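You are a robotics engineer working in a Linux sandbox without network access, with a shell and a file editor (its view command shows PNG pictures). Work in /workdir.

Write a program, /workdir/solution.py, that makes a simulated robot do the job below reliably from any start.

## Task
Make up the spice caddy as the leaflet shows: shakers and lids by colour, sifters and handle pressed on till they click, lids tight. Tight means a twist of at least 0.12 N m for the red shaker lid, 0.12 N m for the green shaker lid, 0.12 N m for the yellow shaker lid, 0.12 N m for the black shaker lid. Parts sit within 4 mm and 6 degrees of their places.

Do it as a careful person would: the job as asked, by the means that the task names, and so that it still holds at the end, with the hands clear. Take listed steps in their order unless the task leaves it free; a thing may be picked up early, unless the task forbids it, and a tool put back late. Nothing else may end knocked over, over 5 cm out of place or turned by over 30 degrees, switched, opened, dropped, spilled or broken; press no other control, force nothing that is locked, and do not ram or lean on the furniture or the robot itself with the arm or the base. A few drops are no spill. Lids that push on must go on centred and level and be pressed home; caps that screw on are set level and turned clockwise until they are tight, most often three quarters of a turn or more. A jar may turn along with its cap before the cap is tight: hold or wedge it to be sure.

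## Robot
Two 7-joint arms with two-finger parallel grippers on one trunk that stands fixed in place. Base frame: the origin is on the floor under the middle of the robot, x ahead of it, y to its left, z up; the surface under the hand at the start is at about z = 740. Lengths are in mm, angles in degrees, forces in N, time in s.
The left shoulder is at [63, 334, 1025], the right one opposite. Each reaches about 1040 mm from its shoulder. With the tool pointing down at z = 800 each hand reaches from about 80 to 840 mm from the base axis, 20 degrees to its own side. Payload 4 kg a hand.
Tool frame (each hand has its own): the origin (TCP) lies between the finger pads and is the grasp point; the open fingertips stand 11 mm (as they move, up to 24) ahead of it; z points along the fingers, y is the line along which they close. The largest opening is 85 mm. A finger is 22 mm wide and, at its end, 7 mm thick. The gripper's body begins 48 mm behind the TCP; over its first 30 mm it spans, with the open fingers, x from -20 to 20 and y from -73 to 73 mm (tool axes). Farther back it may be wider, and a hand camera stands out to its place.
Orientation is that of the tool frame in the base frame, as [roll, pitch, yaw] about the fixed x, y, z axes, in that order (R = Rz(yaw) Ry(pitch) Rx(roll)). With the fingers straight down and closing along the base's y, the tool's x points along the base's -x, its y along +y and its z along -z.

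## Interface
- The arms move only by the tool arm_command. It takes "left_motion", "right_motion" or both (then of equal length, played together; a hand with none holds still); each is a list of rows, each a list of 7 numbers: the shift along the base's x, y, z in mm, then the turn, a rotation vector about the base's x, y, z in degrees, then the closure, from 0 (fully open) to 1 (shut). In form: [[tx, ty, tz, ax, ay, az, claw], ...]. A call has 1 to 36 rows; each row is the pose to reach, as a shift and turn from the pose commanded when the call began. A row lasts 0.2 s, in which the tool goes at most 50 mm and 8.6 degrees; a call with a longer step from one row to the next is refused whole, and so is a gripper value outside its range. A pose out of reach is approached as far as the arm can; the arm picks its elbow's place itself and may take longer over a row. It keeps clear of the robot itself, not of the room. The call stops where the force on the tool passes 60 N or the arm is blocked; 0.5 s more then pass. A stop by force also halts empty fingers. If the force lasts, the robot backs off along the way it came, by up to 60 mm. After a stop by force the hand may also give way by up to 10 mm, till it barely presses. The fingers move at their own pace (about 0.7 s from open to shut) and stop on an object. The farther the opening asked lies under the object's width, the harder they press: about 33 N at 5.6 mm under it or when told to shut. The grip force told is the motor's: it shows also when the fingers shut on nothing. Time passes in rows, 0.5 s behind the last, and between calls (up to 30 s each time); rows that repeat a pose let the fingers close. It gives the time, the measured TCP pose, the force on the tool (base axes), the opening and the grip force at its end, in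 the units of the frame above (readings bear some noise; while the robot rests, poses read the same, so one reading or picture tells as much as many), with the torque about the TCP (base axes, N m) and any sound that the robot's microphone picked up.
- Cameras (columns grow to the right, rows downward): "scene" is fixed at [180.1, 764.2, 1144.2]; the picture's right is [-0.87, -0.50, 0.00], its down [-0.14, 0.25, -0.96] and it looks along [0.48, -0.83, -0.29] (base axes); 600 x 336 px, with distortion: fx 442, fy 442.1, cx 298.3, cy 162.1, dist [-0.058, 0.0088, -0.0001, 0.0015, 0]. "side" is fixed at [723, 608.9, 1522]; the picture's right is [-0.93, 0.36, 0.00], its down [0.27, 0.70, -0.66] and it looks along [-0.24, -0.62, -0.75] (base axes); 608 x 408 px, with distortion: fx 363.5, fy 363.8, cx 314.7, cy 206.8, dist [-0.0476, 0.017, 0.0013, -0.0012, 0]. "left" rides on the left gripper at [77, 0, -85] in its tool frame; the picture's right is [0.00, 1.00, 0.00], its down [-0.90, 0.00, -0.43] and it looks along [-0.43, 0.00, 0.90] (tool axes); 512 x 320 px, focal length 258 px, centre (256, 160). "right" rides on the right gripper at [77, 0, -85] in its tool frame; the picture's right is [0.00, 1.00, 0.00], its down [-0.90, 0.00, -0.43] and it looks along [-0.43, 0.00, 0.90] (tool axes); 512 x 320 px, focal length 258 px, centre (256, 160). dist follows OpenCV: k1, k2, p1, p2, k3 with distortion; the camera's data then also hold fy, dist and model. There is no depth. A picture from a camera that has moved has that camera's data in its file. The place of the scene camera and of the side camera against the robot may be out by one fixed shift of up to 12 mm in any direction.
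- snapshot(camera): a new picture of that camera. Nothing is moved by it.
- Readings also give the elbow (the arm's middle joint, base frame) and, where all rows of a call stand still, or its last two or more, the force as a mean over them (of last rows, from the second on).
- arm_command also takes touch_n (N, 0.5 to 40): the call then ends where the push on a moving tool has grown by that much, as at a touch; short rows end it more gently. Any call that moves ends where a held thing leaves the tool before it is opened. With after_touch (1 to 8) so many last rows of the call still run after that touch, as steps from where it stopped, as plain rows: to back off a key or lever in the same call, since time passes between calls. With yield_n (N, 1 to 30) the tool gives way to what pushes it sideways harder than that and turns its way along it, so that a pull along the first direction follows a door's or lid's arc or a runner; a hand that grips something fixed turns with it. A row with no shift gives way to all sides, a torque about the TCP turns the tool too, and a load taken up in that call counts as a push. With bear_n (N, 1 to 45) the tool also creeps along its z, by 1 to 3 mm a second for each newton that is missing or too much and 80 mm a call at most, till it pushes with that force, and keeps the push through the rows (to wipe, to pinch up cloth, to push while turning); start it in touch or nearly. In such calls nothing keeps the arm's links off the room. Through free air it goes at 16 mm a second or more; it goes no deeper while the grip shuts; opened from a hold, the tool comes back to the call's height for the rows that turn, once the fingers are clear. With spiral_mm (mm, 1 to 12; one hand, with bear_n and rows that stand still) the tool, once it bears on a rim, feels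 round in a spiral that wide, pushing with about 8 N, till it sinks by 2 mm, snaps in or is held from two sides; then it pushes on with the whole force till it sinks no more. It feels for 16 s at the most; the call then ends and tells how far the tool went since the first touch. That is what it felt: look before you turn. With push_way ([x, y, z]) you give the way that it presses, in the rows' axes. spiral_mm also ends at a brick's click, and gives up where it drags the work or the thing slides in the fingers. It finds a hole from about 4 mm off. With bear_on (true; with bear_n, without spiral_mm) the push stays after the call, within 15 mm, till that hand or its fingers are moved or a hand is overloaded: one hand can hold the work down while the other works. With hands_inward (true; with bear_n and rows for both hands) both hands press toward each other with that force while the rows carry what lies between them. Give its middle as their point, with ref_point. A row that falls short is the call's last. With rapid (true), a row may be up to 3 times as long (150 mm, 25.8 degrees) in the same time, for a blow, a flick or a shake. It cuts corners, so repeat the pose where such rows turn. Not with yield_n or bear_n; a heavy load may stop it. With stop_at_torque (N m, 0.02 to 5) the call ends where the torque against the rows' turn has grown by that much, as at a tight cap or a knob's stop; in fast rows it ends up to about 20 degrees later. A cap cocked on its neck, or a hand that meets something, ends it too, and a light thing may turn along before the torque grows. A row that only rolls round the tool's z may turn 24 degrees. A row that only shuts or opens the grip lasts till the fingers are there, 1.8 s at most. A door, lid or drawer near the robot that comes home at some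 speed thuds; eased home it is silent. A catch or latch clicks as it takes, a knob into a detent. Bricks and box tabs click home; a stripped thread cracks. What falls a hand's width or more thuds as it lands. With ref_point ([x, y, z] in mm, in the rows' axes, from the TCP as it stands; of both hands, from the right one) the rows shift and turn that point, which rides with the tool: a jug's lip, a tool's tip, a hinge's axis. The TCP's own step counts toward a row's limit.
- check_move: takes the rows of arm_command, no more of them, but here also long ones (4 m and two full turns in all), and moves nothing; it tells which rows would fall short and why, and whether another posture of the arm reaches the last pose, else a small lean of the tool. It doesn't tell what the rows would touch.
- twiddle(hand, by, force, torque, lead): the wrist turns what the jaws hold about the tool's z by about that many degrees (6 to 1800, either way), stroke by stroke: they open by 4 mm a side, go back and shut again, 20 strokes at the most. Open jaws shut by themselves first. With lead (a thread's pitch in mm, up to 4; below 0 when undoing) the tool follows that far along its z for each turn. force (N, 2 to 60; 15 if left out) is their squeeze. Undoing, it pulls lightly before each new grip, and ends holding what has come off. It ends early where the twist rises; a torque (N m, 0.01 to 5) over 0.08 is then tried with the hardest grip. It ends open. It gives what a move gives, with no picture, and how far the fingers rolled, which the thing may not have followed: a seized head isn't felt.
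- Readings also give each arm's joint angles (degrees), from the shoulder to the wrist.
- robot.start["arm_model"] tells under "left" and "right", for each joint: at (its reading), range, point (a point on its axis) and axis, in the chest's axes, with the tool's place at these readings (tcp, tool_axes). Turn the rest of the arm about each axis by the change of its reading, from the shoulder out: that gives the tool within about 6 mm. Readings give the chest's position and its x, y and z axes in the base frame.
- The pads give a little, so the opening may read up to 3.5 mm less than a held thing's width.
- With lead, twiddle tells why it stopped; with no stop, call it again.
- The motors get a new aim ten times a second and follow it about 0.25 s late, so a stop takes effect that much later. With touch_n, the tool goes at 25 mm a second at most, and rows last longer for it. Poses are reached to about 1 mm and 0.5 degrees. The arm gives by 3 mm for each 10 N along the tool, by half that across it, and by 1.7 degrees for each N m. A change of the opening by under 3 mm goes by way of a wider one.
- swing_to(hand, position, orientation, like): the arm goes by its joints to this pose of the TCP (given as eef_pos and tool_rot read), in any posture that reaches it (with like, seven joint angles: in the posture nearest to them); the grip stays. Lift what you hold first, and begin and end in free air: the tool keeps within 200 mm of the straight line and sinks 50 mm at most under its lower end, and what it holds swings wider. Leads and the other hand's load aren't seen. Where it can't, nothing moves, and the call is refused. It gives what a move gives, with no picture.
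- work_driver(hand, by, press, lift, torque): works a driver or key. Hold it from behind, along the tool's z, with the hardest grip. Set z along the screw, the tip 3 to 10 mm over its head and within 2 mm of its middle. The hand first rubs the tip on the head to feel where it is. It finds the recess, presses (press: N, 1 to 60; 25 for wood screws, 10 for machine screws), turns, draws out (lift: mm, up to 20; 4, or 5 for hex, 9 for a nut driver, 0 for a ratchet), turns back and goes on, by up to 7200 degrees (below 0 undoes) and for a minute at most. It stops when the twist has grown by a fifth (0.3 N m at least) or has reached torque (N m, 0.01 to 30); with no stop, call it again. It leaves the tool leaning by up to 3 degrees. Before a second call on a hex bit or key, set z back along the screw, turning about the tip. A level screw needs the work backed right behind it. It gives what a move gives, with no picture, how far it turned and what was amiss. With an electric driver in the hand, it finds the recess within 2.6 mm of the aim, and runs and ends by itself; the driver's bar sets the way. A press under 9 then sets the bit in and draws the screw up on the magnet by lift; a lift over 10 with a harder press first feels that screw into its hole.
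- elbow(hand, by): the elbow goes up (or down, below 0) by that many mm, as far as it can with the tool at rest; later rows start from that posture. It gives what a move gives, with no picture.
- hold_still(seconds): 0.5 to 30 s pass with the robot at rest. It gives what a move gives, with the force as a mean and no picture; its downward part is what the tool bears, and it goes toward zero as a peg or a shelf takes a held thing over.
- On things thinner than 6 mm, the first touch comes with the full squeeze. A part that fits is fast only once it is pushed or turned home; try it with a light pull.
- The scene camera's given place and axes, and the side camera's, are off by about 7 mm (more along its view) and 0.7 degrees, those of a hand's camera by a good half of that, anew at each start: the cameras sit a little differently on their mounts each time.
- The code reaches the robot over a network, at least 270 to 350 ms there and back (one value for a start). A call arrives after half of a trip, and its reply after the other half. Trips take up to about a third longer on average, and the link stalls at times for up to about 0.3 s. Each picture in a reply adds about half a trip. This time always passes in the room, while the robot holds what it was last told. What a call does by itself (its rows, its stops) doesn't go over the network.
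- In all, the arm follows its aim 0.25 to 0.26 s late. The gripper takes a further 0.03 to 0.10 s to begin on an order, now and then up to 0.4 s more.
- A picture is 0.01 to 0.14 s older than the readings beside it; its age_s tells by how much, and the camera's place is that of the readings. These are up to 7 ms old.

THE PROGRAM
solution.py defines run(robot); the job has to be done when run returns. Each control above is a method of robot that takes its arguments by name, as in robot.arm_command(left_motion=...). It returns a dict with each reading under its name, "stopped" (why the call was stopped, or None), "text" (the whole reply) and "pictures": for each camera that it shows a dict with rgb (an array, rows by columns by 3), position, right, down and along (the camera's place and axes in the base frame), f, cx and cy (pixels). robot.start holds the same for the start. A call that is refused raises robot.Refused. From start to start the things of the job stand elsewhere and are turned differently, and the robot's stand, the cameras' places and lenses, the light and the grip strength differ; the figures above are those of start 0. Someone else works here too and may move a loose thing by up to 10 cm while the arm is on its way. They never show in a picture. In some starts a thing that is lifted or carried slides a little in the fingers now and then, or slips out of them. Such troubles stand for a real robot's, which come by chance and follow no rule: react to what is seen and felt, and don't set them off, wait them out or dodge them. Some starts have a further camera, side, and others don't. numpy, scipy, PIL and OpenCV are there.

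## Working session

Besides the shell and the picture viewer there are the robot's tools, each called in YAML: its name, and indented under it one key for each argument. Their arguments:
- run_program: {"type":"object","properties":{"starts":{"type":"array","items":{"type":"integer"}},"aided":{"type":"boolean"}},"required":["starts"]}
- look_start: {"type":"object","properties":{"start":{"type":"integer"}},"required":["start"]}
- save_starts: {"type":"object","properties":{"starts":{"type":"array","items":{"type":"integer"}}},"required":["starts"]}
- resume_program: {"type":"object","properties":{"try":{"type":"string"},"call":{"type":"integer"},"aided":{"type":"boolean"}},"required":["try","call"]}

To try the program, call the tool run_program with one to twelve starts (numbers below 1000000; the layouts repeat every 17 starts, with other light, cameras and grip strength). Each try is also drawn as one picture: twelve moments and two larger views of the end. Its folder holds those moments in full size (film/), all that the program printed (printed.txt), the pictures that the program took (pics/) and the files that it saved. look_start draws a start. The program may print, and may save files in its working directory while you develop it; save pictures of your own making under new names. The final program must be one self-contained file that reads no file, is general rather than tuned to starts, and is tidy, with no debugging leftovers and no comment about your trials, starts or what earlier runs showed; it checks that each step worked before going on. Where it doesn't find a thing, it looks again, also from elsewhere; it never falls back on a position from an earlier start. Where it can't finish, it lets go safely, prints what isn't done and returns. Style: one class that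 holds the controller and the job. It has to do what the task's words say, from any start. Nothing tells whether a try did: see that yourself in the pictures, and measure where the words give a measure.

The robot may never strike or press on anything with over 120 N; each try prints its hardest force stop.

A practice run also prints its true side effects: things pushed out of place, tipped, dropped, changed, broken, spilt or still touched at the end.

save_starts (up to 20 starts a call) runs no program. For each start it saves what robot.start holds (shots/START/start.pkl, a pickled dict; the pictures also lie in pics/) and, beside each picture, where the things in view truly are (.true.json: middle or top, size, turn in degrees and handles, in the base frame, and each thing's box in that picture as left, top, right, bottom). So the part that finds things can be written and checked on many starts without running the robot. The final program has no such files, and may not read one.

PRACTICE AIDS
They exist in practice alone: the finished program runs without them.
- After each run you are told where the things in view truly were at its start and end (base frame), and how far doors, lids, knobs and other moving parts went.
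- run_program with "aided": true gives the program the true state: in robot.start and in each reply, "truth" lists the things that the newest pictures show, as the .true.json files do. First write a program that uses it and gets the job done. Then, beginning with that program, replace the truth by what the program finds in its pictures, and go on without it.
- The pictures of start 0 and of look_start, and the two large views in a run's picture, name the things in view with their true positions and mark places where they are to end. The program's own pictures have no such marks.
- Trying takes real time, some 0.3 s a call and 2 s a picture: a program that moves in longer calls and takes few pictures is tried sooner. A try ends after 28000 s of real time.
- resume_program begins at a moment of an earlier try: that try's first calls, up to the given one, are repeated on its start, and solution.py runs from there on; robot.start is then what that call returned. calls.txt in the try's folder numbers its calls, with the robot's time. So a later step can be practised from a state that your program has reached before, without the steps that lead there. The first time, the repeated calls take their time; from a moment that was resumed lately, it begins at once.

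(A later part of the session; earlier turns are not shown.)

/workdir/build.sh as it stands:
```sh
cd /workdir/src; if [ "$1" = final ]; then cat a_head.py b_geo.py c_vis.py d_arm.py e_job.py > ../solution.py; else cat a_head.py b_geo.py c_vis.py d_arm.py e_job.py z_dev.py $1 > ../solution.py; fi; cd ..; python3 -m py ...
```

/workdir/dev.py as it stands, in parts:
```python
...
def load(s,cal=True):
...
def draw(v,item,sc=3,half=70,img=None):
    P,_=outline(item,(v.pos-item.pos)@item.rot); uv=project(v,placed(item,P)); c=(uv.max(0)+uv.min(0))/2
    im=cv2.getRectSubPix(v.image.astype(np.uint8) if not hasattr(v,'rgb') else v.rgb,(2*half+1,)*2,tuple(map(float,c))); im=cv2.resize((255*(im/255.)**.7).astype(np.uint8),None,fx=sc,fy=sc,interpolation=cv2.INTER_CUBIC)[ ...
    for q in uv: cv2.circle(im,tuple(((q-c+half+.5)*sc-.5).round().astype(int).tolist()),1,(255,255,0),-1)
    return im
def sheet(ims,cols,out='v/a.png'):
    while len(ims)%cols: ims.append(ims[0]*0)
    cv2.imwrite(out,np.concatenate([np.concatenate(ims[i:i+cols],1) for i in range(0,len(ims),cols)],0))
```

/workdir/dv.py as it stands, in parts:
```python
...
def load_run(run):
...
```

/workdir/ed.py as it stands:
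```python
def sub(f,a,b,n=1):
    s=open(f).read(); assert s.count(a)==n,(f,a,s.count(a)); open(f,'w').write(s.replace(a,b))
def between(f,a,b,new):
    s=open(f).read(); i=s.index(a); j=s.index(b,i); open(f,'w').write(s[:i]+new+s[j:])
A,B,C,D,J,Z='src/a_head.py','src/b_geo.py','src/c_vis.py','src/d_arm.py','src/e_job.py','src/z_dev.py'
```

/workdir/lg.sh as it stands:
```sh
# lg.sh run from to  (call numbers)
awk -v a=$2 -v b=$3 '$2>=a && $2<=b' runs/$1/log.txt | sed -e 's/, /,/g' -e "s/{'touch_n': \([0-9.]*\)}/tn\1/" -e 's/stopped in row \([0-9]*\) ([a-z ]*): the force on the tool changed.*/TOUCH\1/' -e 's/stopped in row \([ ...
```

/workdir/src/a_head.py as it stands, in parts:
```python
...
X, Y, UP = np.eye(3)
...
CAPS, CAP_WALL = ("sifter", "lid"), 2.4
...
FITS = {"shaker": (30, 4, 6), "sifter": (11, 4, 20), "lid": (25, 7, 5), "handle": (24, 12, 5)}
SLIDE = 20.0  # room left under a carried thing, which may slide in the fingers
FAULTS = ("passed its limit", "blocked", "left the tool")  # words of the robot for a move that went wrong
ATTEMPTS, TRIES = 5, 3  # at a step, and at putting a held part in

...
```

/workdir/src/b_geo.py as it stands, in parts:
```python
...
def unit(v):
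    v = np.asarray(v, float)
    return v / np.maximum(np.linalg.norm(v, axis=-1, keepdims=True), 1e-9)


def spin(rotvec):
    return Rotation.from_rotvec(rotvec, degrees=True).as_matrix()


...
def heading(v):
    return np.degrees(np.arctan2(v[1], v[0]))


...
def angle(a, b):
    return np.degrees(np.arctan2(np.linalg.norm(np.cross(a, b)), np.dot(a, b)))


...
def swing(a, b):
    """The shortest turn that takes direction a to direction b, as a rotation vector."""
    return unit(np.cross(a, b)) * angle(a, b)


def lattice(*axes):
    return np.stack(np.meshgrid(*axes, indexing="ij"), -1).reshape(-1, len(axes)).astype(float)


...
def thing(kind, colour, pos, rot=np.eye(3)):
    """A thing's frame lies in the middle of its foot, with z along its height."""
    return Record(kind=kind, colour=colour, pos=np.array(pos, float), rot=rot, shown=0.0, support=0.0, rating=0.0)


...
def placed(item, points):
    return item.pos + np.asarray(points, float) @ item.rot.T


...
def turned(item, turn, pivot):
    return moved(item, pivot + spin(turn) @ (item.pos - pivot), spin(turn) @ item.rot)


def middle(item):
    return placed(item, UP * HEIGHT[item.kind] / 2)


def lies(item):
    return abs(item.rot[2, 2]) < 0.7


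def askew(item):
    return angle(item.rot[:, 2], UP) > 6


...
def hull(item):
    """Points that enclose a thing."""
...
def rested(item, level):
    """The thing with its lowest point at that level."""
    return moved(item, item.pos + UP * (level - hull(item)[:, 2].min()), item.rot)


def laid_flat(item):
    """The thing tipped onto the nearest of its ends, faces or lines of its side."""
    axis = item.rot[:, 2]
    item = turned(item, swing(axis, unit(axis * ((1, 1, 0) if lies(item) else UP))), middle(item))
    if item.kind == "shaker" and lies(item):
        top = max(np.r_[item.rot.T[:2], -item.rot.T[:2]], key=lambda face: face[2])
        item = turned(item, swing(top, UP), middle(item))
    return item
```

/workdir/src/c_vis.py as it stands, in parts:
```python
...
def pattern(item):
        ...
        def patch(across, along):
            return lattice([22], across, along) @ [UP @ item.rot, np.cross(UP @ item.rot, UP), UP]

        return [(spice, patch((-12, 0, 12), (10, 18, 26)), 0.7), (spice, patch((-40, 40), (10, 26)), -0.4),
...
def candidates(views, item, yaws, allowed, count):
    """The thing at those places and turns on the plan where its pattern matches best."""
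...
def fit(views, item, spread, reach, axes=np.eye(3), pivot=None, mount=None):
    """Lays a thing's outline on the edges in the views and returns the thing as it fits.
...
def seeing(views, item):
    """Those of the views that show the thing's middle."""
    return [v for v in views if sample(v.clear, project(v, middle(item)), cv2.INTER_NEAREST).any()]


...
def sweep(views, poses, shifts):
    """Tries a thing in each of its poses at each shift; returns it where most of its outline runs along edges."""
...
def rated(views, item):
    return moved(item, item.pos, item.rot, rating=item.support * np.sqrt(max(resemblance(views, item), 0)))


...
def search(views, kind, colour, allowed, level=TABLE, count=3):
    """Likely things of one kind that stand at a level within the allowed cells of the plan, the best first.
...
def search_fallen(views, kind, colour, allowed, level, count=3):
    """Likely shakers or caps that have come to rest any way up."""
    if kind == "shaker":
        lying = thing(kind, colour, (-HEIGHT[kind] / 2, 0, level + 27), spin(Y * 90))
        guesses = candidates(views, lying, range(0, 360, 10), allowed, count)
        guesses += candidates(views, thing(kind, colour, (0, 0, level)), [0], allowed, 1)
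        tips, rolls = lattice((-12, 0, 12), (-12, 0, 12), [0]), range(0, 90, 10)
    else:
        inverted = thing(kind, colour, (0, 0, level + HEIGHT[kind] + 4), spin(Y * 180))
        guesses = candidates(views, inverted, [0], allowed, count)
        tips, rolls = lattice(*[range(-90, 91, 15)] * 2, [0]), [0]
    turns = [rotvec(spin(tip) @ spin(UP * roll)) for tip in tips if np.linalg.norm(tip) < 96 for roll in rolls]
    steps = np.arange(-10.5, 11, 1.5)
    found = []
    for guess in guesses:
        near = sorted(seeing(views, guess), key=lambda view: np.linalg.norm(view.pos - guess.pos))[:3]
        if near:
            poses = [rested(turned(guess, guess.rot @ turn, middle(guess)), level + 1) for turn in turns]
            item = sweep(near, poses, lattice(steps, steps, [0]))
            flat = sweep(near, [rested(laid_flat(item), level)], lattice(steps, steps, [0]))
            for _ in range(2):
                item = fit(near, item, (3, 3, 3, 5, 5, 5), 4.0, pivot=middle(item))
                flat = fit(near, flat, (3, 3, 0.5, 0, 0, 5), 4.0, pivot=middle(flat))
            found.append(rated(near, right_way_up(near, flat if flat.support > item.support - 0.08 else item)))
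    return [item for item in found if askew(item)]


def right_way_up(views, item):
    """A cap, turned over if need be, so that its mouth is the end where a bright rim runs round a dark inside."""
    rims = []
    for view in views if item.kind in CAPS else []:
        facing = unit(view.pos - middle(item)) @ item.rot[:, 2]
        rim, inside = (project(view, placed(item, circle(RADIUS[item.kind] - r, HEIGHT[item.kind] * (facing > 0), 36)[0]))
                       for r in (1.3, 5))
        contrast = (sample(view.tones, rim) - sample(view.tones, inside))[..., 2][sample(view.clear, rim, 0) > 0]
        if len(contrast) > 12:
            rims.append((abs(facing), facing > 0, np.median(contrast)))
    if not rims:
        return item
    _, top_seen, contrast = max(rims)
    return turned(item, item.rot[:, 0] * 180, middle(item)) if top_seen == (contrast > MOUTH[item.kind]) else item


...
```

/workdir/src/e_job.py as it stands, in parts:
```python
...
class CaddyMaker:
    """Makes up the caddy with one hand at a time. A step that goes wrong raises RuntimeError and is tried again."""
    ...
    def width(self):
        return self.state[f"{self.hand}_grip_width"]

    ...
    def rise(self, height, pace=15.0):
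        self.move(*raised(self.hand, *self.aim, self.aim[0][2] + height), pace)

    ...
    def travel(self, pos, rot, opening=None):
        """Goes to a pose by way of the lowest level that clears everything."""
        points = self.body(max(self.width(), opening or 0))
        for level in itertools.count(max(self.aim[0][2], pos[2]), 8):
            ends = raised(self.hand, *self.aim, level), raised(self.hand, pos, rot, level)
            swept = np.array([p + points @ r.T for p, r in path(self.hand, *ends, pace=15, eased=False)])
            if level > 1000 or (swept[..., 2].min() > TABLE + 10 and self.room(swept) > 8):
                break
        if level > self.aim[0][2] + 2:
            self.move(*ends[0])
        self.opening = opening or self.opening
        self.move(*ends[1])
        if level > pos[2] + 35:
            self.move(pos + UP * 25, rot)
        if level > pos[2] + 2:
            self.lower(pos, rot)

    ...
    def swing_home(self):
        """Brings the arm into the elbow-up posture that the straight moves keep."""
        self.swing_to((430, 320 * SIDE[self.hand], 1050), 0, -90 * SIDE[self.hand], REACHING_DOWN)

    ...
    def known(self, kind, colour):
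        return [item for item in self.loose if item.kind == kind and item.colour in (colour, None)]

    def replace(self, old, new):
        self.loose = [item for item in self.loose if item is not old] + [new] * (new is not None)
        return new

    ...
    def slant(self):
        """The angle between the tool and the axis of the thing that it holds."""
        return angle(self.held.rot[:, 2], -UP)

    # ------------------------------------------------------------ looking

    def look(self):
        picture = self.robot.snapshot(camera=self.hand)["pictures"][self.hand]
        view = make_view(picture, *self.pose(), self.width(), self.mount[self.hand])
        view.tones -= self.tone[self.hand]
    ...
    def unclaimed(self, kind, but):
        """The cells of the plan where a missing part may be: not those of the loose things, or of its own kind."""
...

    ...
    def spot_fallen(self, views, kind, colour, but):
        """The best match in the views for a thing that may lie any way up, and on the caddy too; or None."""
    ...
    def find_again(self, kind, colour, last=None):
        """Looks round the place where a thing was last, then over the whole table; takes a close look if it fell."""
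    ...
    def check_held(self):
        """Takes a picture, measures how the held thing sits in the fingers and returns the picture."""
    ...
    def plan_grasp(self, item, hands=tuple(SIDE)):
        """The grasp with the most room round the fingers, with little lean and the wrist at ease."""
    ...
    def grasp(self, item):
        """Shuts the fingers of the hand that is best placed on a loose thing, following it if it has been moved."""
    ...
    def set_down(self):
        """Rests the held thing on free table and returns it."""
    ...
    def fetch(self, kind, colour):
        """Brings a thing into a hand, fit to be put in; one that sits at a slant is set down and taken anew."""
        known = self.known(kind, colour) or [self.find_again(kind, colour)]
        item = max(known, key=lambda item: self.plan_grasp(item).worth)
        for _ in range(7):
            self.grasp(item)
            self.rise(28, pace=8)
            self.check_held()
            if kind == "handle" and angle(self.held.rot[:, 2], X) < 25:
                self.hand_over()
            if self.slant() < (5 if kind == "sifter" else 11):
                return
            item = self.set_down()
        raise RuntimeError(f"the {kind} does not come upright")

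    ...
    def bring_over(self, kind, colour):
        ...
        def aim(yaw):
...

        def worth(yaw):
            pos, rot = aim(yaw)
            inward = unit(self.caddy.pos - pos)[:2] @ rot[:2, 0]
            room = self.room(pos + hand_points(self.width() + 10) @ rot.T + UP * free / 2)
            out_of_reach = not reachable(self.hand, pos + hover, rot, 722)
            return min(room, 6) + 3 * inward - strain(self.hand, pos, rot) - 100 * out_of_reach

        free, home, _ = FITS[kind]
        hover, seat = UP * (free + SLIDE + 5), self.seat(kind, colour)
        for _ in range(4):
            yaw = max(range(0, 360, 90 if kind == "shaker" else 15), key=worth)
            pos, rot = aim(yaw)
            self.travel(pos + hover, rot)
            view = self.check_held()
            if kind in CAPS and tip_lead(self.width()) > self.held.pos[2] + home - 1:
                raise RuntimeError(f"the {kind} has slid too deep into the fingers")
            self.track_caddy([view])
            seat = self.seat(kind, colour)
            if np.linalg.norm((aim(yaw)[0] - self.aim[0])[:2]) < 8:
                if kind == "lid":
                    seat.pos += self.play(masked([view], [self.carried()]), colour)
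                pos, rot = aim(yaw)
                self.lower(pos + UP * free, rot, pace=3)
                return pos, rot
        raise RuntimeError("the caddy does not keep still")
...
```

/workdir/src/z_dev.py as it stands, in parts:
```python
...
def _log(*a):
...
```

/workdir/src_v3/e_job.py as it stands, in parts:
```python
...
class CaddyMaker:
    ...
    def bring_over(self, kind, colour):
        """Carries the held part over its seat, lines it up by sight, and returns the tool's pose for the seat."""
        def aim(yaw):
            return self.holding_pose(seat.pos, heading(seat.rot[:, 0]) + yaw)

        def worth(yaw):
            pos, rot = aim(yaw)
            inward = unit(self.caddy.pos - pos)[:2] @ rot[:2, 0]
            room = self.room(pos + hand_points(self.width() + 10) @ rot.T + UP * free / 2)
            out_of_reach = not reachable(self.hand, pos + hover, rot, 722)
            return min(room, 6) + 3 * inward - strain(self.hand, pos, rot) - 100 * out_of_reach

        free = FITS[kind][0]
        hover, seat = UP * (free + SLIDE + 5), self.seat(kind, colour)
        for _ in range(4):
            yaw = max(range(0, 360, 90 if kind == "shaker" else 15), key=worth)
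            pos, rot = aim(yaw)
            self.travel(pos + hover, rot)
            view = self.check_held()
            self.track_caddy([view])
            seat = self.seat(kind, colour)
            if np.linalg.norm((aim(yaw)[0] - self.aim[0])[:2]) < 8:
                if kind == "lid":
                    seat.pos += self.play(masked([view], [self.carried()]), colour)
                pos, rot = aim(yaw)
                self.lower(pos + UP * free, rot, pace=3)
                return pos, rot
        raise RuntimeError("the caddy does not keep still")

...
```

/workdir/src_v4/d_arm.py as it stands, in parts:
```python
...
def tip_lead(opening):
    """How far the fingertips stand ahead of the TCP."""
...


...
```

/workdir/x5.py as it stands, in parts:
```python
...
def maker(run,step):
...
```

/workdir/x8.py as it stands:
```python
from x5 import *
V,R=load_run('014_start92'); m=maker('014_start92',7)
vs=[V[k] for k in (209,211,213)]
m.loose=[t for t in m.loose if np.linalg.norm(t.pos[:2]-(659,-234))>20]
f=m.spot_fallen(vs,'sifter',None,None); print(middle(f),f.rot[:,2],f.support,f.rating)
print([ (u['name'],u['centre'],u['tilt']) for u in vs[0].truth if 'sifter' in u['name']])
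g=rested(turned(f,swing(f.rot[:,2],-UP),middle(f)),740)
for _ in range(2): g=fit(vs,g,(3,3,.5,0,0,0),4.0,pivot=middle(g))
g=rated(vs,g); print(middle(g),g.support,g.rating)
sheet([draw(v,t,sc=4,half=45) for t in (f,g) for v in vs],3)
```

```bash
cd /workdir && for f in runs/0{08,09,10,11,12,13,14,15}_*/log.txt; do grep -B3 -A0 "stopped in row.*held thing left" $f | grep -v "!!" | grep "arm_c" | tail -n +1 | grep -B1 "held thing left" | grep -v "^--" | sed -e 's/, /,/g' -e 's/stopped in row \([0-9]*\).*/LEFT \1/' | cut -c1-110 | sed "s|^|${f:5:11} |"; done; ls runs | wc -l; sh lg.sh 015_start72 186 206 150
```

```text
008_start6/   393 163 arm_c l [536.8,170.0,829.4] [179.9,0.0,-2.9] F [0.0,-0.6,-1.4] T -0.04 w 45.9 
008_start6/   396 165 arm_c l [536.0,170.0,913.0] [-179.8,-0.2,-2.9] F [0.5,-0.6,-0.4] T 0.0 w 0.0  LEFT 7
009_start50   346 134 arm_c l [547.7,302.0,832.9] [-180.0,-0.0,1.0] F [-0.0,0.0,-1.0] w 46.2 
009_start50   349 136 arm_c l [546.6,302.0,913.7] [-180.0,-0.0,1.0] F [-0.0,0.0,-1.0] w 0.0  LEFT 7
009_start50   962 344 arm_c r [571.7,-355.0,804.9] [180.0,-0.0,-65.0] F [-1.0,-1.0,-1.0] w 15.5 
009_start50   970 346 arm_c r [383.7,-250.3,806.2] [-180.0,-6.0,-60.0] F [0.0,1.0,0.0] w 0.0  LEFT 10
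013_start89   283 106 arm_c l [532.5,409.7,829.0] [-180.0,0.0,51.0] F [0.0,-0.0,-1.0] w 46.1 
013_start89   286 108 arm_c l [533.6,410.2,928.9] [-180.0,-0.0,51.0] F [-0.0,1.0,0.0] w 0.1  LEFT 7
013_start89   365 142 arm_c l [657.2,293.7,864.0] [180.0,0.0,6.0] F [0.0,-0.0,-2.0] w 45.9 
013_start89   367 143 arm_c l [592.2,209.9,865.3] [-180.0,-0.0,-43.0] F [0.0,-1.0,0.0] w 0.0  LEFT 9
015_start72   395 146 arm_c l [525.7,383.8,828.4] [-180.0,0.0,48.0] F [1.0,-0.0,-1.0] w 46.3 
015_start72   398 148 arm_c l [526.1,385.2,929.3] [180.0,-0.0,48.0] F [-0.0,0.0,-0.0] w 0.0  LEFT 7
015_start72   1157 420 arm_c l [500.1,479.6,829.5] [-180.0,-0.0,0.0] F [0.0,-1.0,-1.0] w 45.7 
015_start72   1160 422 arm_c l [500.9,479.2,928.6] [-180.0,0.0,0.0] F [1.0,-0.0,0.0] w 0.0  LEFT 7
015_start84   234 93 arm_c l [518.9,113.6,878.7] [-180.0,-1.0,-131.0] F [0.0,0.0,4.0] w 0.0  LEFT 3
79
518 186 in_hand shaker green [435.9,38.8,769.5] z[-0.002,0.001,1] y179.5 s0.73 r0.35 ERR[-1.2,-0.2,-0.5] tilt 0/13 tool [-10.1,-0.1,90.8] d [-0.6,-0.1
520 187 l [425.6,38.9,860.3] [180,-13,0] F [-1,0,0] w 39.4 tn6 TOUCH5
520 187 push 22.2
520 188 in_hand shaker green [435.9,38.9,769.5] z[-0.002,0.001,1] y179.5 s0.73 r0.34 ERR[-1.2,-0.1,-0.5] tilt 0/13 tool [-10.1,0,90.8] d [0,0,0] [0,0,
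538 189 l [425.1,38.6,860] [180,-13,0] F [-3,0,7] w 39.4 {'bear_n': 6,'spiral_mm': 3,'push_way': [0,0,-1]} the left tool went since the first touch: [
538 190 in_hand shaker green [435.8,38.4,769.2] z[-0.006,0.004,1] y-179.6 s0.72 r0.32 ERR[-1.5,-0.4,-0.8] tilt 0/13 tool [-10,0,90.8] d [0.1,0,0] [0,0
556 191 l [425.5,38.7,860.5] [-180,-13,3] F [-4,2,7] w 39.4 {'bear_n': 6,'spiral_mm': 3,'push_way': [0,0,-1]} the left tool went since the first touch
556 192 in_hand shaker green [435.6,39.4,769.7] z[0,-0.001,1] y-177.2 s0.77 r0.39 ERR[-1.4,0.4,-0.3] tilt 0/13 tool [-10.1,0,90.8] d [0,0,0] [0,0,0]
559 193 l [428.6,37.5,873.2] [180,-13,3] F [0,-1,-2] w 39.4 
560 194 l [428.6,37.3,891.2] [180,-13,3] F [0,-1,-1] w 39.4 
562 195 l [428,39.2,892] [-180,-13,-1] F [1,-1,-1] w 39.4 
562 196 in_hand shaker green [437.9,39.2,801.2] z[0.002,-0.001,1] y179.0 s0.80 r0.36 ERR[-1,0.2,-0.8] tilt 0/12 tool [-10.1,-0.1,90.8] d [-0.1,0,0] [0
562 196 settle caddy None [482.2,84.6,740] z[0,0,1] y-0.8 s0.97 r0.76 ERR[0.2,-0.4,0] tilt 0/0 d [-0.1,-0.1,0] -0.0
566 197 l [428.1,37.7,867.6] [-180,-13,-1] F [0,1,-1] w 39.4 tn6
569 198 l [426.6,38.5,860.6] [-180,-13,-1] F [0,0,0] w 39.4 tn6 TOUCH11
569 198 push 21.8
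569 199 in_hand shaker green [437.1,38.5,769.8] z[-0.005,-0.001,1] y179.1 s0.70 r0.32 ERR[-1.1,0.5,-0.2] tilt 0/13 tool [-10.1,0,90.8] d [0,0,0] [0,0,
572 200 l [426.6,38.6,860.5] [-180,-13,-1] F [0,0,1] w 39.4 tn6 TOUCH5
572 200 push 21.7
572 201 in_hand shaker green [437.1,38.6,769.7] z[-0.005,-0.001,1] y179.1 s0.70 r0.32 ERR[-1.1,0.6,-0.3] tilt 0/13 tool [-10.2,0,90.8] d [0,0,0] [0,0,
590 202 l [425.9,37.7,860.1] [-180,-13,0] F [-3,2,7] w 39.4 {'bear_n': 6,'spiral_mm': 3,'push_way': [0,0,-1]} the left tool went since the first touch
590 203 in_hand shaker green [436.6,38.1,769.3] z[-0.006,-0.003,1] y179.8 s0.73 r0.35 ERR[-0.7,-0.1,-0.7] tilt 0/13 tool [-10.2,-0.1,90.8] d [0,-0.1,0
608 204 l [425.6,38.2,859.9] [180,-13,1] F [-3,1,5] w 39.4 {'bear_n': 6,'spiral_mm': 3,'push_way': [0,0,-1]} the left tool went since the first touch:
608 205 in_hand shaker green [435.8,37.9,769.1] z[-0.001,0.006,1] y-179.4 s0.77 r0.35 ERR[-0.2,0.2,-0.9] tilt 0/13 tool [-10.2,-0.1,90.8] d [0,0,0] [0
610 206 l [425.9,39,873.6] [180,-13,1] F [-1,-1,-2] w 39.4 
610 206 !! the shaker does not go in
610 206 == set_down
```

```bash
cd /workdir && sh lg.sh 015_start72 160 172 200; sh lg.sh 015_start72 207 226 140 | grep -v " l \["
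```

```text
439 160 l [511.3,380.5,850.6] [180,0,41] F [1,0,0] w 64.4 
444 161 l [511,379.7,800.2] [180,0,41] F [1,0,0] w 64.4 tn4
444 162 settle shaker green [511.3,379.7,740] z[0,0,1] y40.4 s0.80 r0.35 ERR[0.3,-0.3,0] tilt 0/0 d [-0.1,-0.1,0] -0.2
446 163 l [510.9,380.2,800.2] [-180,0,41] F [0,0,0] w 46.2 
446 163 plan shaker [511.4,379.8,800.8] yaw -139 lean 0 open 64.0 room 9.0 worth 14.8 True
448 164 l [511,379.9,828.6] [-180,0,41] F [0,0,0] w 46.2 
448 165 in_hand shaker green [511.9,380.6,749] z[0.002,-0.001,1] y-139.3 s0.84 r0.46 ERR[1,-0.5,1] tilt 0/0 tool [1.1,0.3,79.6] d [1.2,0.3,19.3] [-0.1,0,0]
451 166 l [511.1,379.6,946] [-180,0,41] F [0,0,-1] w 46.2 
455 167 l [436.6,40.1,946.1] [180,0,0] F [0,0,-1] w 46.2 
457 168 l [434.9,39,907.6] [-180,0,0] F [-1,0,-1] w 43.5 
460 169 l [434.1,38.9,882.6] [-180,0,0] F [0,1,-1] w 43.5 tn6
460 170 in_hand shaker green [424.1,38.7,794.8] z[0.213,0,0.977] y179.6 s0.67 r0.40 ERR[-1.5,-1.4,-0.2] tilt 12/5 tool [-10.3,0.3,87.7] d [-11.5,0,8.2] [0,-12.5,0]
460 170 settle caddy None [482.3,84.3,740] z[0,0,1] y-0.8 s0.91 r0.32 ERR[-0.7,-0.7,0] tilt 0/0 d [0.1,-0.2,0] -0.2
463 171 l [426.8,38.5,866.7] [180,-12,-1] F [0,0,-1] w 43.5 tn6
466 172 l [426.7,37.4,860.1] [180,-12,-1] F [-1,-2,-1] w 43.5 tn6 TOUCH11
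466 172 push 24.2
622 211 in_hand shaker green [500.3,280.8,770.2] z[0.003,0,1] y-120.2 s0.67 r0.36 ERR[-0.5,-1.2,-0.8] tilt 0/13 tool [-10.2,0.1,90.9] d [0,0
633 216 == install shaker green
640 219 settle shaker green [505.1,287.4,740] z[0.001,0.001,1] y-112.5 s0.49 r0.32 ERR[0.1,-2.5,0] tilt 0/0 d [5.6,7.1,0] 7.8
647 222 settle shaker green [504.8,290.4,740] z[0.001,0,1] y-119.9 s0.77 r0.35 ERR[-0.1,0.4,0] tilt 0/0 d [-0.3,3,0] -7.4
653 225 plan shaker [505.2,287.5,800.8] yaw -202 lean 0 open 64.0 room 9.0 worth 14.7 False
653 225 == find_again shaker green
```

```bash
cd /workdir && python3 - <<'EOF'
import glob,re,ast,numpy as np
for f in sorted(glob.glob('runs/01[1245]_*/log.txt')):
    out=[];n=0
    for l in open(f):
        if ' plan ' in l and 'True' in l: n+=1
        m=re.search(r'in_hand (\w+) .* tool (\[.*?\]) d (\[.*?\]) (\[.*?\])',l)
        if m:
            t,d,r=[np.array(ast.literal_eval(m[i])) for i in (2,3,4)]
            if abs(d[2])>3 or abs(r[1])>4: out.append(f"{m[1][:3]}{d[2]:+.0f}>{t[2]:.0f}"+(f"/{r[1]:.0f}°" if abs(r[1])>4 else ''))
    if out: print(f[5:16],n,' '.join(out))
EOF
```

```text
011_start53 14 lid-4>25
011_start62 13 sha+3>64
011_start63 11 lid+0>29/9°
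011_start67 16 han-4>6 han+7>27 han+28>47/-12°
012_start69 14 sif-9>16
012_start71 14 han-2>21/-5° han-3>139
012_start72 14 sif+3>28
012_start78 8 sha+4>65 sha+4>65
012_start81 14 han-7>7/-6°
014_start89 18 han+4>21 han+3>25
014_start92 10 sha+6>66
014_start93 10 sha+5>66 sif+17>42
014_start94 15 sha+5>66 sha+4>62 sha+21>82 sha+4>85
015_start70 12 sha+5>47
015_start72 18 sha+19>80 sha+8>88/-12° sha+0>39/-6°
015_start81 13 sha+7>68 sha+8>68 sha-3>4/6° sha+5>45
015_start84 13 sha-9>52 sha-1>40/6°
015_start89 11 sha-6>34
```

```bash
cd /workdir && python3 - <<'EOF'
from ed import *
sub(C,'''        tips, rolls = lattice((-12, 0, 12), (-12, 0, 12), [0]), range(0, 90, 10)
''','''        tips, rolls = lattice((-12, 0, 12), range(-36, 37, 12), [0]), range(0, 90, 10)
''')
sub(A,'''SLIDE = 20.0''','''# How far ahead of the TCP a held part's foot may lie: nearer, the fingers are in the way; farther, it may swing.
HOLDS = {"shaker": (50, 74), "sifter": (20, 50), "lid": (15.5, 60), "handle": (100, 180)}
SLIDE = 20.0''')
sub(J,'''        return angle(self.held.rot[:, 2], -UP)
''','''        return angle(self.held.rot[:, 2], -UP)

    def holds_well(self):
        """Whether the held thing sits in the fingers so that it can be put in."""
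        nearest, farthest = HOLDS[self.held.kind]
        return self.slant() < (5 if self.held.kind == "sifter" else 11) and nearest < self.held.pos[2] < farthest
''')
sub(J,'''            if self.slant() < (5 if kind == "sifter" else 11):
                return
''','''            if self.holds_well():
                return
''')
sub(J,'''one that sits at a slant is set down and taken anew''','''one that sits badly is set down and taken anew''')
sub(J,'''            if kind in CAPS and tip_lead(self.width()) > self.held.pos[2] + home - 1:
                raise RuntimeError(f"the {kind} has slid too deep into the fingers")
''','''            if not self.holds_well():
                raise RuntimeError(f"the {kind} has slid in the fingers")
''')
sub(J,'''        free, home, _ = FITS[kind]
        hover''','''        free = FITS[kind][0]
        hover''')
sub(J,'''        """Goes to a pose by way of the lowest level that clears everything."""
''','''        """Goes to a pose by way of the lowest level that clears everything; first rights a wrist that has flipped."""
        if self.state[f"{self.hand}_joint angles"][5] < 0:
            self.rise(1020 - self.aim[0][2], pace=30)
            self.swing_home()
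''')
sub(A,'ATTEMPTS, TRIES = 5, 3','ATTEMPTS, TRIES = 6, 3')
EOF
cat > x10.py <<'EOF'
from x5 import *
NM={v:k for k,v in COL.items()}
ims=[]
for run,n,col,step in (('015_start89',99,'red',3),('015_start89',110,'red',3),('015_start89',287,'red',3),('015_start70',232,'yellow',5),('015_start70',259,'yellow',5),('015_start84',178,'green',4),('015_start72',354,'black',6),('015_start81',256,'black',6),('015_start76',106,'red',3),('015_start81',99,'red',3)):
    V,R=load_run(run); vs=[V[k] for k in V if k<=n][-3:]; m=maker(run,step); m.loose=[t for t in m.loose if (t.kind,t.colour)!=('shaker',col)]
    t0=time.time(); f=m.spot_fallen(vs,'shaker',col,None); u=[u for v in vs for u in v.truth if u['name']==NM[col]+' shaker'][0]
    if f is None: print(run,n,None); continue
    print(run,n,(middle(f)-u['centre']).round(1),round(angle(f.rot[:,2],UP)),u['tilt'],f's{f.support:.2f} r{f.rating:.2f} {time.time()-t0:.0f}s',f'{m.plan_grasp(f).worth:.0f}')
    ims.append(draw(vs[1],f,sc=2,half=70))
sheet(ims,5)
EOF
python3 x10.py; grep -h "in_hand handle" runs/01[24]*/log.txt | grep -o "tool \[[^]]*\]" | awk -F', ' '{print int($3)}' | sort -n | uniq -c | tr '\n' ' '
```

```text
015_start89 99 [-3.1 -3.5  3. ] 0 67 s0.47 r0.32 19s 15
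015_start89 110 [-3.  -3.5  3. ] 0 67 s0.52 r0.34 19s 15
015_start89 287 [-1.1 -1.9  3.5] 116 67 s0.67 r0.40 20s -20
015_start70 232 [  8.5 -16.8  23. ] 0 54 s0.43 r0.31 22s 15
015_start70 259 [2.  2.5 2. ] 90 54 s0.38 r0.31 21s -8
015_start84 178 [ 0.8  3.7 -8. ] 0 5 s0.61 r0.49 20s 15
015_start72 354 [-1.3 -0.8 -5. ] 90 83 s0.57 r0.58 16s -11
015_start81 256 [-0.9  0.1  1.9] 91 90 s0.61 r0.49 19s -23
015_start76 106 [-0.  -0.1  0. ] 90 90 s0.63 r0.58 16s -12
015_start81 99 [-0.1 -0.7  0. ] 0 0 s0.70 r0.54 19s 15
      5 7       2 8       2 12       1 14       1 17       2 19       1 20       1 21       1 22       1 24       2 28       1 139       3 140       4 141      23 142       2 143 
```

View /workdir/v/a.png

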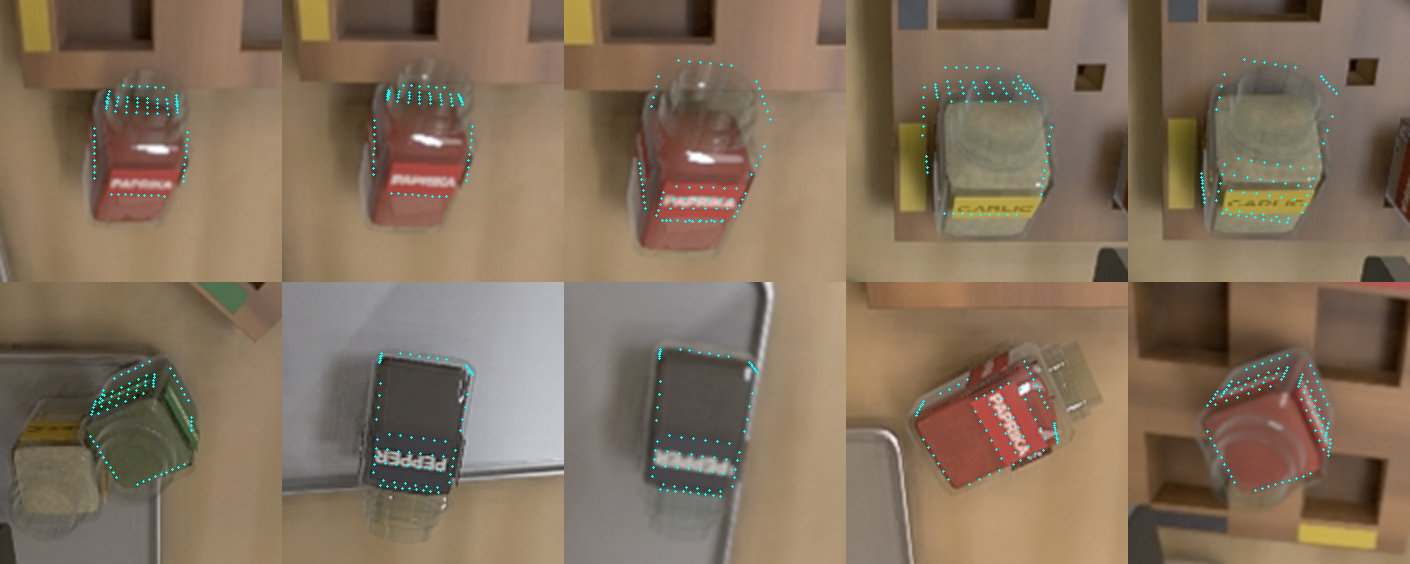

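```bash
cd /workdir && cat > x11.py <<'EOF'
from x5 import *
NM={v:k for k,v in COL.items()}
ims=[]
for run,n,col,step,lv in (('015_start89',99,'red',3,740),('015_start70',232,'yellow',5,748)):
    V,R=load_run(run); vs=[V[k] for k in V if k<=n][-3:]; m=maker(run,step); m.loose=[t for t in m.loose if (t.kind,t.colour)!=('shaker',col)]
    u=[u for v in vs for u in v.truth if u['name']==NM[col]+' shaker'][0]; print(u['centre'],u['tilt'])
    poses=[]
    for az in range(0,360,10):
        for roll in range(0,90,15):
            Rm=spin(UP*az)@spin(Y*u['tilt'])@spin(UP*roll); poses.append(thing('shaker',col,np.array(u['centre'])-Rm[:,2]*44,Rm))
    st=np.arange(-3,4,1.5); g=sweep(vs,poses,lattice(st,st,[0]))
    for _ in range(2): g=fit(vs,g,(3,3,3,5,5,5),4.0,pivot=middle(g))
    g=rated(vs,g); print('true-start',(middle(g)-u['centre']).round(1),g.rot[:,2].round(2),g.support,g.rating,g.shown,'low',hull(g)[:,2].min())
    ims+=[draw(v,g,sc=2,half=70) for v in vs]
    cells=m.unclaimed('shaker',None)
    lying = thing('shaker', col, (-44, 0, lv + 27), spin(Y * 90))
    for c in candidates(vs,lying,range(0,360,10),cells,3): print(' cand',middle(c).round(),c.rot[:,2].round(2))
    for f in search_fallen(vs,'shaker',col,cells,lv): print(' found',(middle(f)-u['centre']).round(1),f.rot[:,2].round(2),round(f.support,2),round(f.rating,2))
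sheet(ims,3)
EOF
python3 x11.py
```

```text
[514.0, 207.0, 781.0] 67
true-start [-0.8  0.5 -0.5] [-0.21 -0.89  0.4 ] 0.84311813 0.5987266 3.0 low 737.2999875592365
 cand [510. 222. 767.] [0. 1. 0.]
 cand [510. 176. 767.] [-0. -1.  0.]
 cand [522. 176. 767.] [-0. -1.  0.]
 found [ 4.  19.8 -5.9] [ 0.12  0.99 -0.12] 0.51 0.35
 found [ -2.5 -20.    5.8] [-0.14 -0.8   0.59] 0.48 0.33
 found [ -2.5 -20.    5.8] [-0.14 -0.8   0.59] 0.48 0.33
[503.0, 137.0, 795.0] 54
true-start [ 0.2 -0.1  1. ] [ 0.   -0.81  0.59] 0.88484764 0.0 3.0 low 751.5402571235022
 cand [500. 152. 775.] [0. 1. 0.]
 cand [504. 102. 775.] [ 0.17 -0.98  0.  ]
 cand [352.  78. 775.] [-0.87  0.5   0.  ]
 found [ 1.5 19.3 -5.4] [ 0.06  0.92 -0.38] 0.54 0.43
 found [  0.6 -32.    2.1] [-0.04 -0.82 -0.57] 0.34 0.19
 found [-160.6  -63.4   -5.3] [-0.89  0.26  0.37] 0.44 0.14
 found [-0.8 -1.3  2.4] [-0.04 -0.21  0.98] 0.6 0.46
```

```bash
cd /workdir && python3 - <<'EOF'
from ed import *
between(B,'''def laid_flat(item):''','''    return item
''','''def laid_flat(item):
    """A round thing tipped onto the nearer of its ends, or onto its side."""
    axis = item.rot[:, 2]
    return turned(item, swing(axis, unit(axis * ((1, 1, 0) if lies(item) else UP))), middle(item))
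#CUT''')
sub(B,'''#CUT    return item
''','')
between(C,'''    steps = np.arange(-10.5, 11, 1.5)
    found = []''','''def right_way_up''','''    steps = np.arange(-10.5, 11, 1.5)
    found = []
    for guess in guesses:
        near = sorted(seeing(views, guess), key=lambda view: np.linalg.norm(view.pos - guess.pos))[:3]
        if not near:
            continue
        lengthwise = np.arange(-36, 37, 1.5) if lies(guess) else steps
        shifts = lattice(lengthwise, steps, [0]) @ spin(UP * heading(guess.rot[:, 2])).T
        item = sweep(near, [rested(turned(guess, guess.rot @ turn, middle(guess)), level + 1) for turn in turns], shifts)
        for _ in range(2):
            item = fit(near, item, (3, 3, 3, 5, 5, 5), 4.0, pivot=middle(item))
        if kind in CAPS:
            flat = sweep(near, [rested(laid_flat(item), level)], shifts)
            flat = fit(near, flat, (3, 3, 0.5, 0, 0, 5), 4.0, pivot=middle(flat))
            item = flat if flat.support > item.support - 0.08 else item
        found.append(rated(near, right_way_up(near, item)))
    return [item for item in found if askew(item)]


''')
EOF
tail -12 src/b_geo.py; python3 x8.py | head -1; python3 x10.py
```

```text
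    return placed(item, np.concatenate([circle(r, z, 12)[0] for r, z in PROFILE[item.kind]]))


def rested(item, level):
    """The thing with its lowest point at that level."""
    return moved(item, item.pos + UP * (level - hull(item)[:, 2].min()), item.rot)


def laid_flat(item):
    """A round thing tipped onto the nearer of its ends, or onto its side."""
    axis = item.rot[:, 2]
    return turned(item, swing(axis, unit(axis * ((1, 1, 0) if lies(item) else UP))), middle(item))
[ 586.12149471 -129.16192739  745.50000043] [ 2.49514008e-09 -2.31027181e-08 -1.00000000e+00] 0.88440883 0.6624629
015_start89 99 [-0.8  0.5  2.3] 66 67 s0.84 r0.60 28s -4
015_start89 110 [-0.3 -0.1  2.8] 66 67 s0.82 r0.59 28s -4
015_start89 287 [-0.7  0.7  2.5] 66 67 s0.82 r0.58 29s -4
015_start70 232 [  8.5 -16.8  23. ] 0 54 s0.43 r0.31 32s 15
015_start70 259 None
015_start84 178 [ 0.8  3.7 -8. ] 0 5 s0.61 r0.49 33s 15
015_start72 354 [ 0.5 -0.3  0.8] 82 83 s0.60 r0.58 22s -1
015_start81 256 [-0.9  0.1  1.9] 91 90 s0.61 r0.49 27s -24
015_start76 106 [-1.1  1.3  3.1] 89 90 s0.67 r0.62 24s -14
015_start81 99 [-0.1 -0.7  0. ] 0 0 s0.70 r0.54 30s 15
```

```bash
cd /workdir && python3 - <<'EOF'
from ed import *
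sub(C,'''            return lattice([22], across, along) @ [UP @ item.rot, np.cross(UP @ item.rot, UP), UP]
''','''            top = unit(item.rot[2] * (1, 1, 0))
            return lattice([22], across, along) @ [top, np.cross(top, UP), UP]
''')
EOF
python3 x11.py | grep true-start; python3 x10.py | grep "start70\|start76"
```

```text
true-start [-0.8  0.5 -0.5] [-0.21 -0.89  0.4 ] 0.84311813 0.7445464 3.0 low 737.2999875592365
true-start [ 0.2 -0.1  1. ] [ 0.   -0.81  0.59] 0.88484764 0.85849714 3.0 low 751.5402571235022
015_start70 232 [  8.5 -16.8  23. ] 0 54 s0.43 r0.31 31s 15
015_start70 259 [  7.4 -10.6  20.4] 116 54 s0.44 r0.35 30s -14
015_start76 106 [-1.1  1.3  3.1] 89 90 s0.67 r0.62 26s -14
```

```bash
cd /workdir && grep -l "come tight" runs/*/log.txt; grep -h "twidd" runs/01[0-9]*/log.txt | grep -o "rolled[^|]*" | grep -o "[-0-9.]*" | head -400 | awk 'NF{print int($1/30)*30}' | sort -n | uniq -c | tr '\n' ' '; python3 - <<'EOF'
import pickle
R=pickle.load(open('/workdir/runs/014_start95/replies.pkl','rb'))
for n,k,o in R:
    if n=='twiddle': print(k,[l for l in o['text'].split('\n') if not l.startswith(('left_','right_','chest'))],o['stopped']); break
EOF
cat > src/o_flip.py <<'EOF'
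_OPT.update(skip=[4, 5, 6, 8, 9, 10, 12, 13, 14, 15, 16])
_tw = CaddyMaker.twiddle; _N = [0]
def _twiddle(s, turn, **o):
    _N[0] += 1
    if _N[0] == 1:
        turn = (720, 150, 60)[int(s.caddy.pos[1]) % 3]
        r = dict(_tw(s, turn, **o)); r["text"] = ""; return r
    r = _tw(s, turn, **o); _log("TW", r["text"][-300:].replace("\n", "|")); return r
CaddyMaker.twiddle = _twiddle
def _hook(s, step):
    if step == 7:
        item = max(s.known("sifter", None), key=lambda t: s.plan_grasp(t).worth)
        item = s.replace(item, turned(item, X * 180, middle(item)))
        try:
            for _ in range(2):
                s.grasp(item); s.rise(28, pace=8); s.check_held(); item = s.set_down()
            item = s.find_again("sifter", None, item)
        except RuntimeError as e: print("hook", e)
        others = [t for t in s.known("sifter", None) if t is not item]
        _k = CaddyMaker.known
        CaddyMaker.known = lambda s, kind, colour: [t for t in _k(s, kind, colour) if not any(t is o for o in others)]
_OPT["hook"] = _hook
EOF
sh build.sh o_flip.py
```

```text
      1 300      91 330       9 360 {'hand': 'right', 'by': 720, 'force': 20, 'lead': 3, 'torque': 0.2} ['t: 721.7', 'fingers rolled: 367.0', 'strokes: 4', 'stopped: the twist at the wrist rose to the torque asked for'] the twist at the wrist rose to the torque asked for
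1699 solution.py
```

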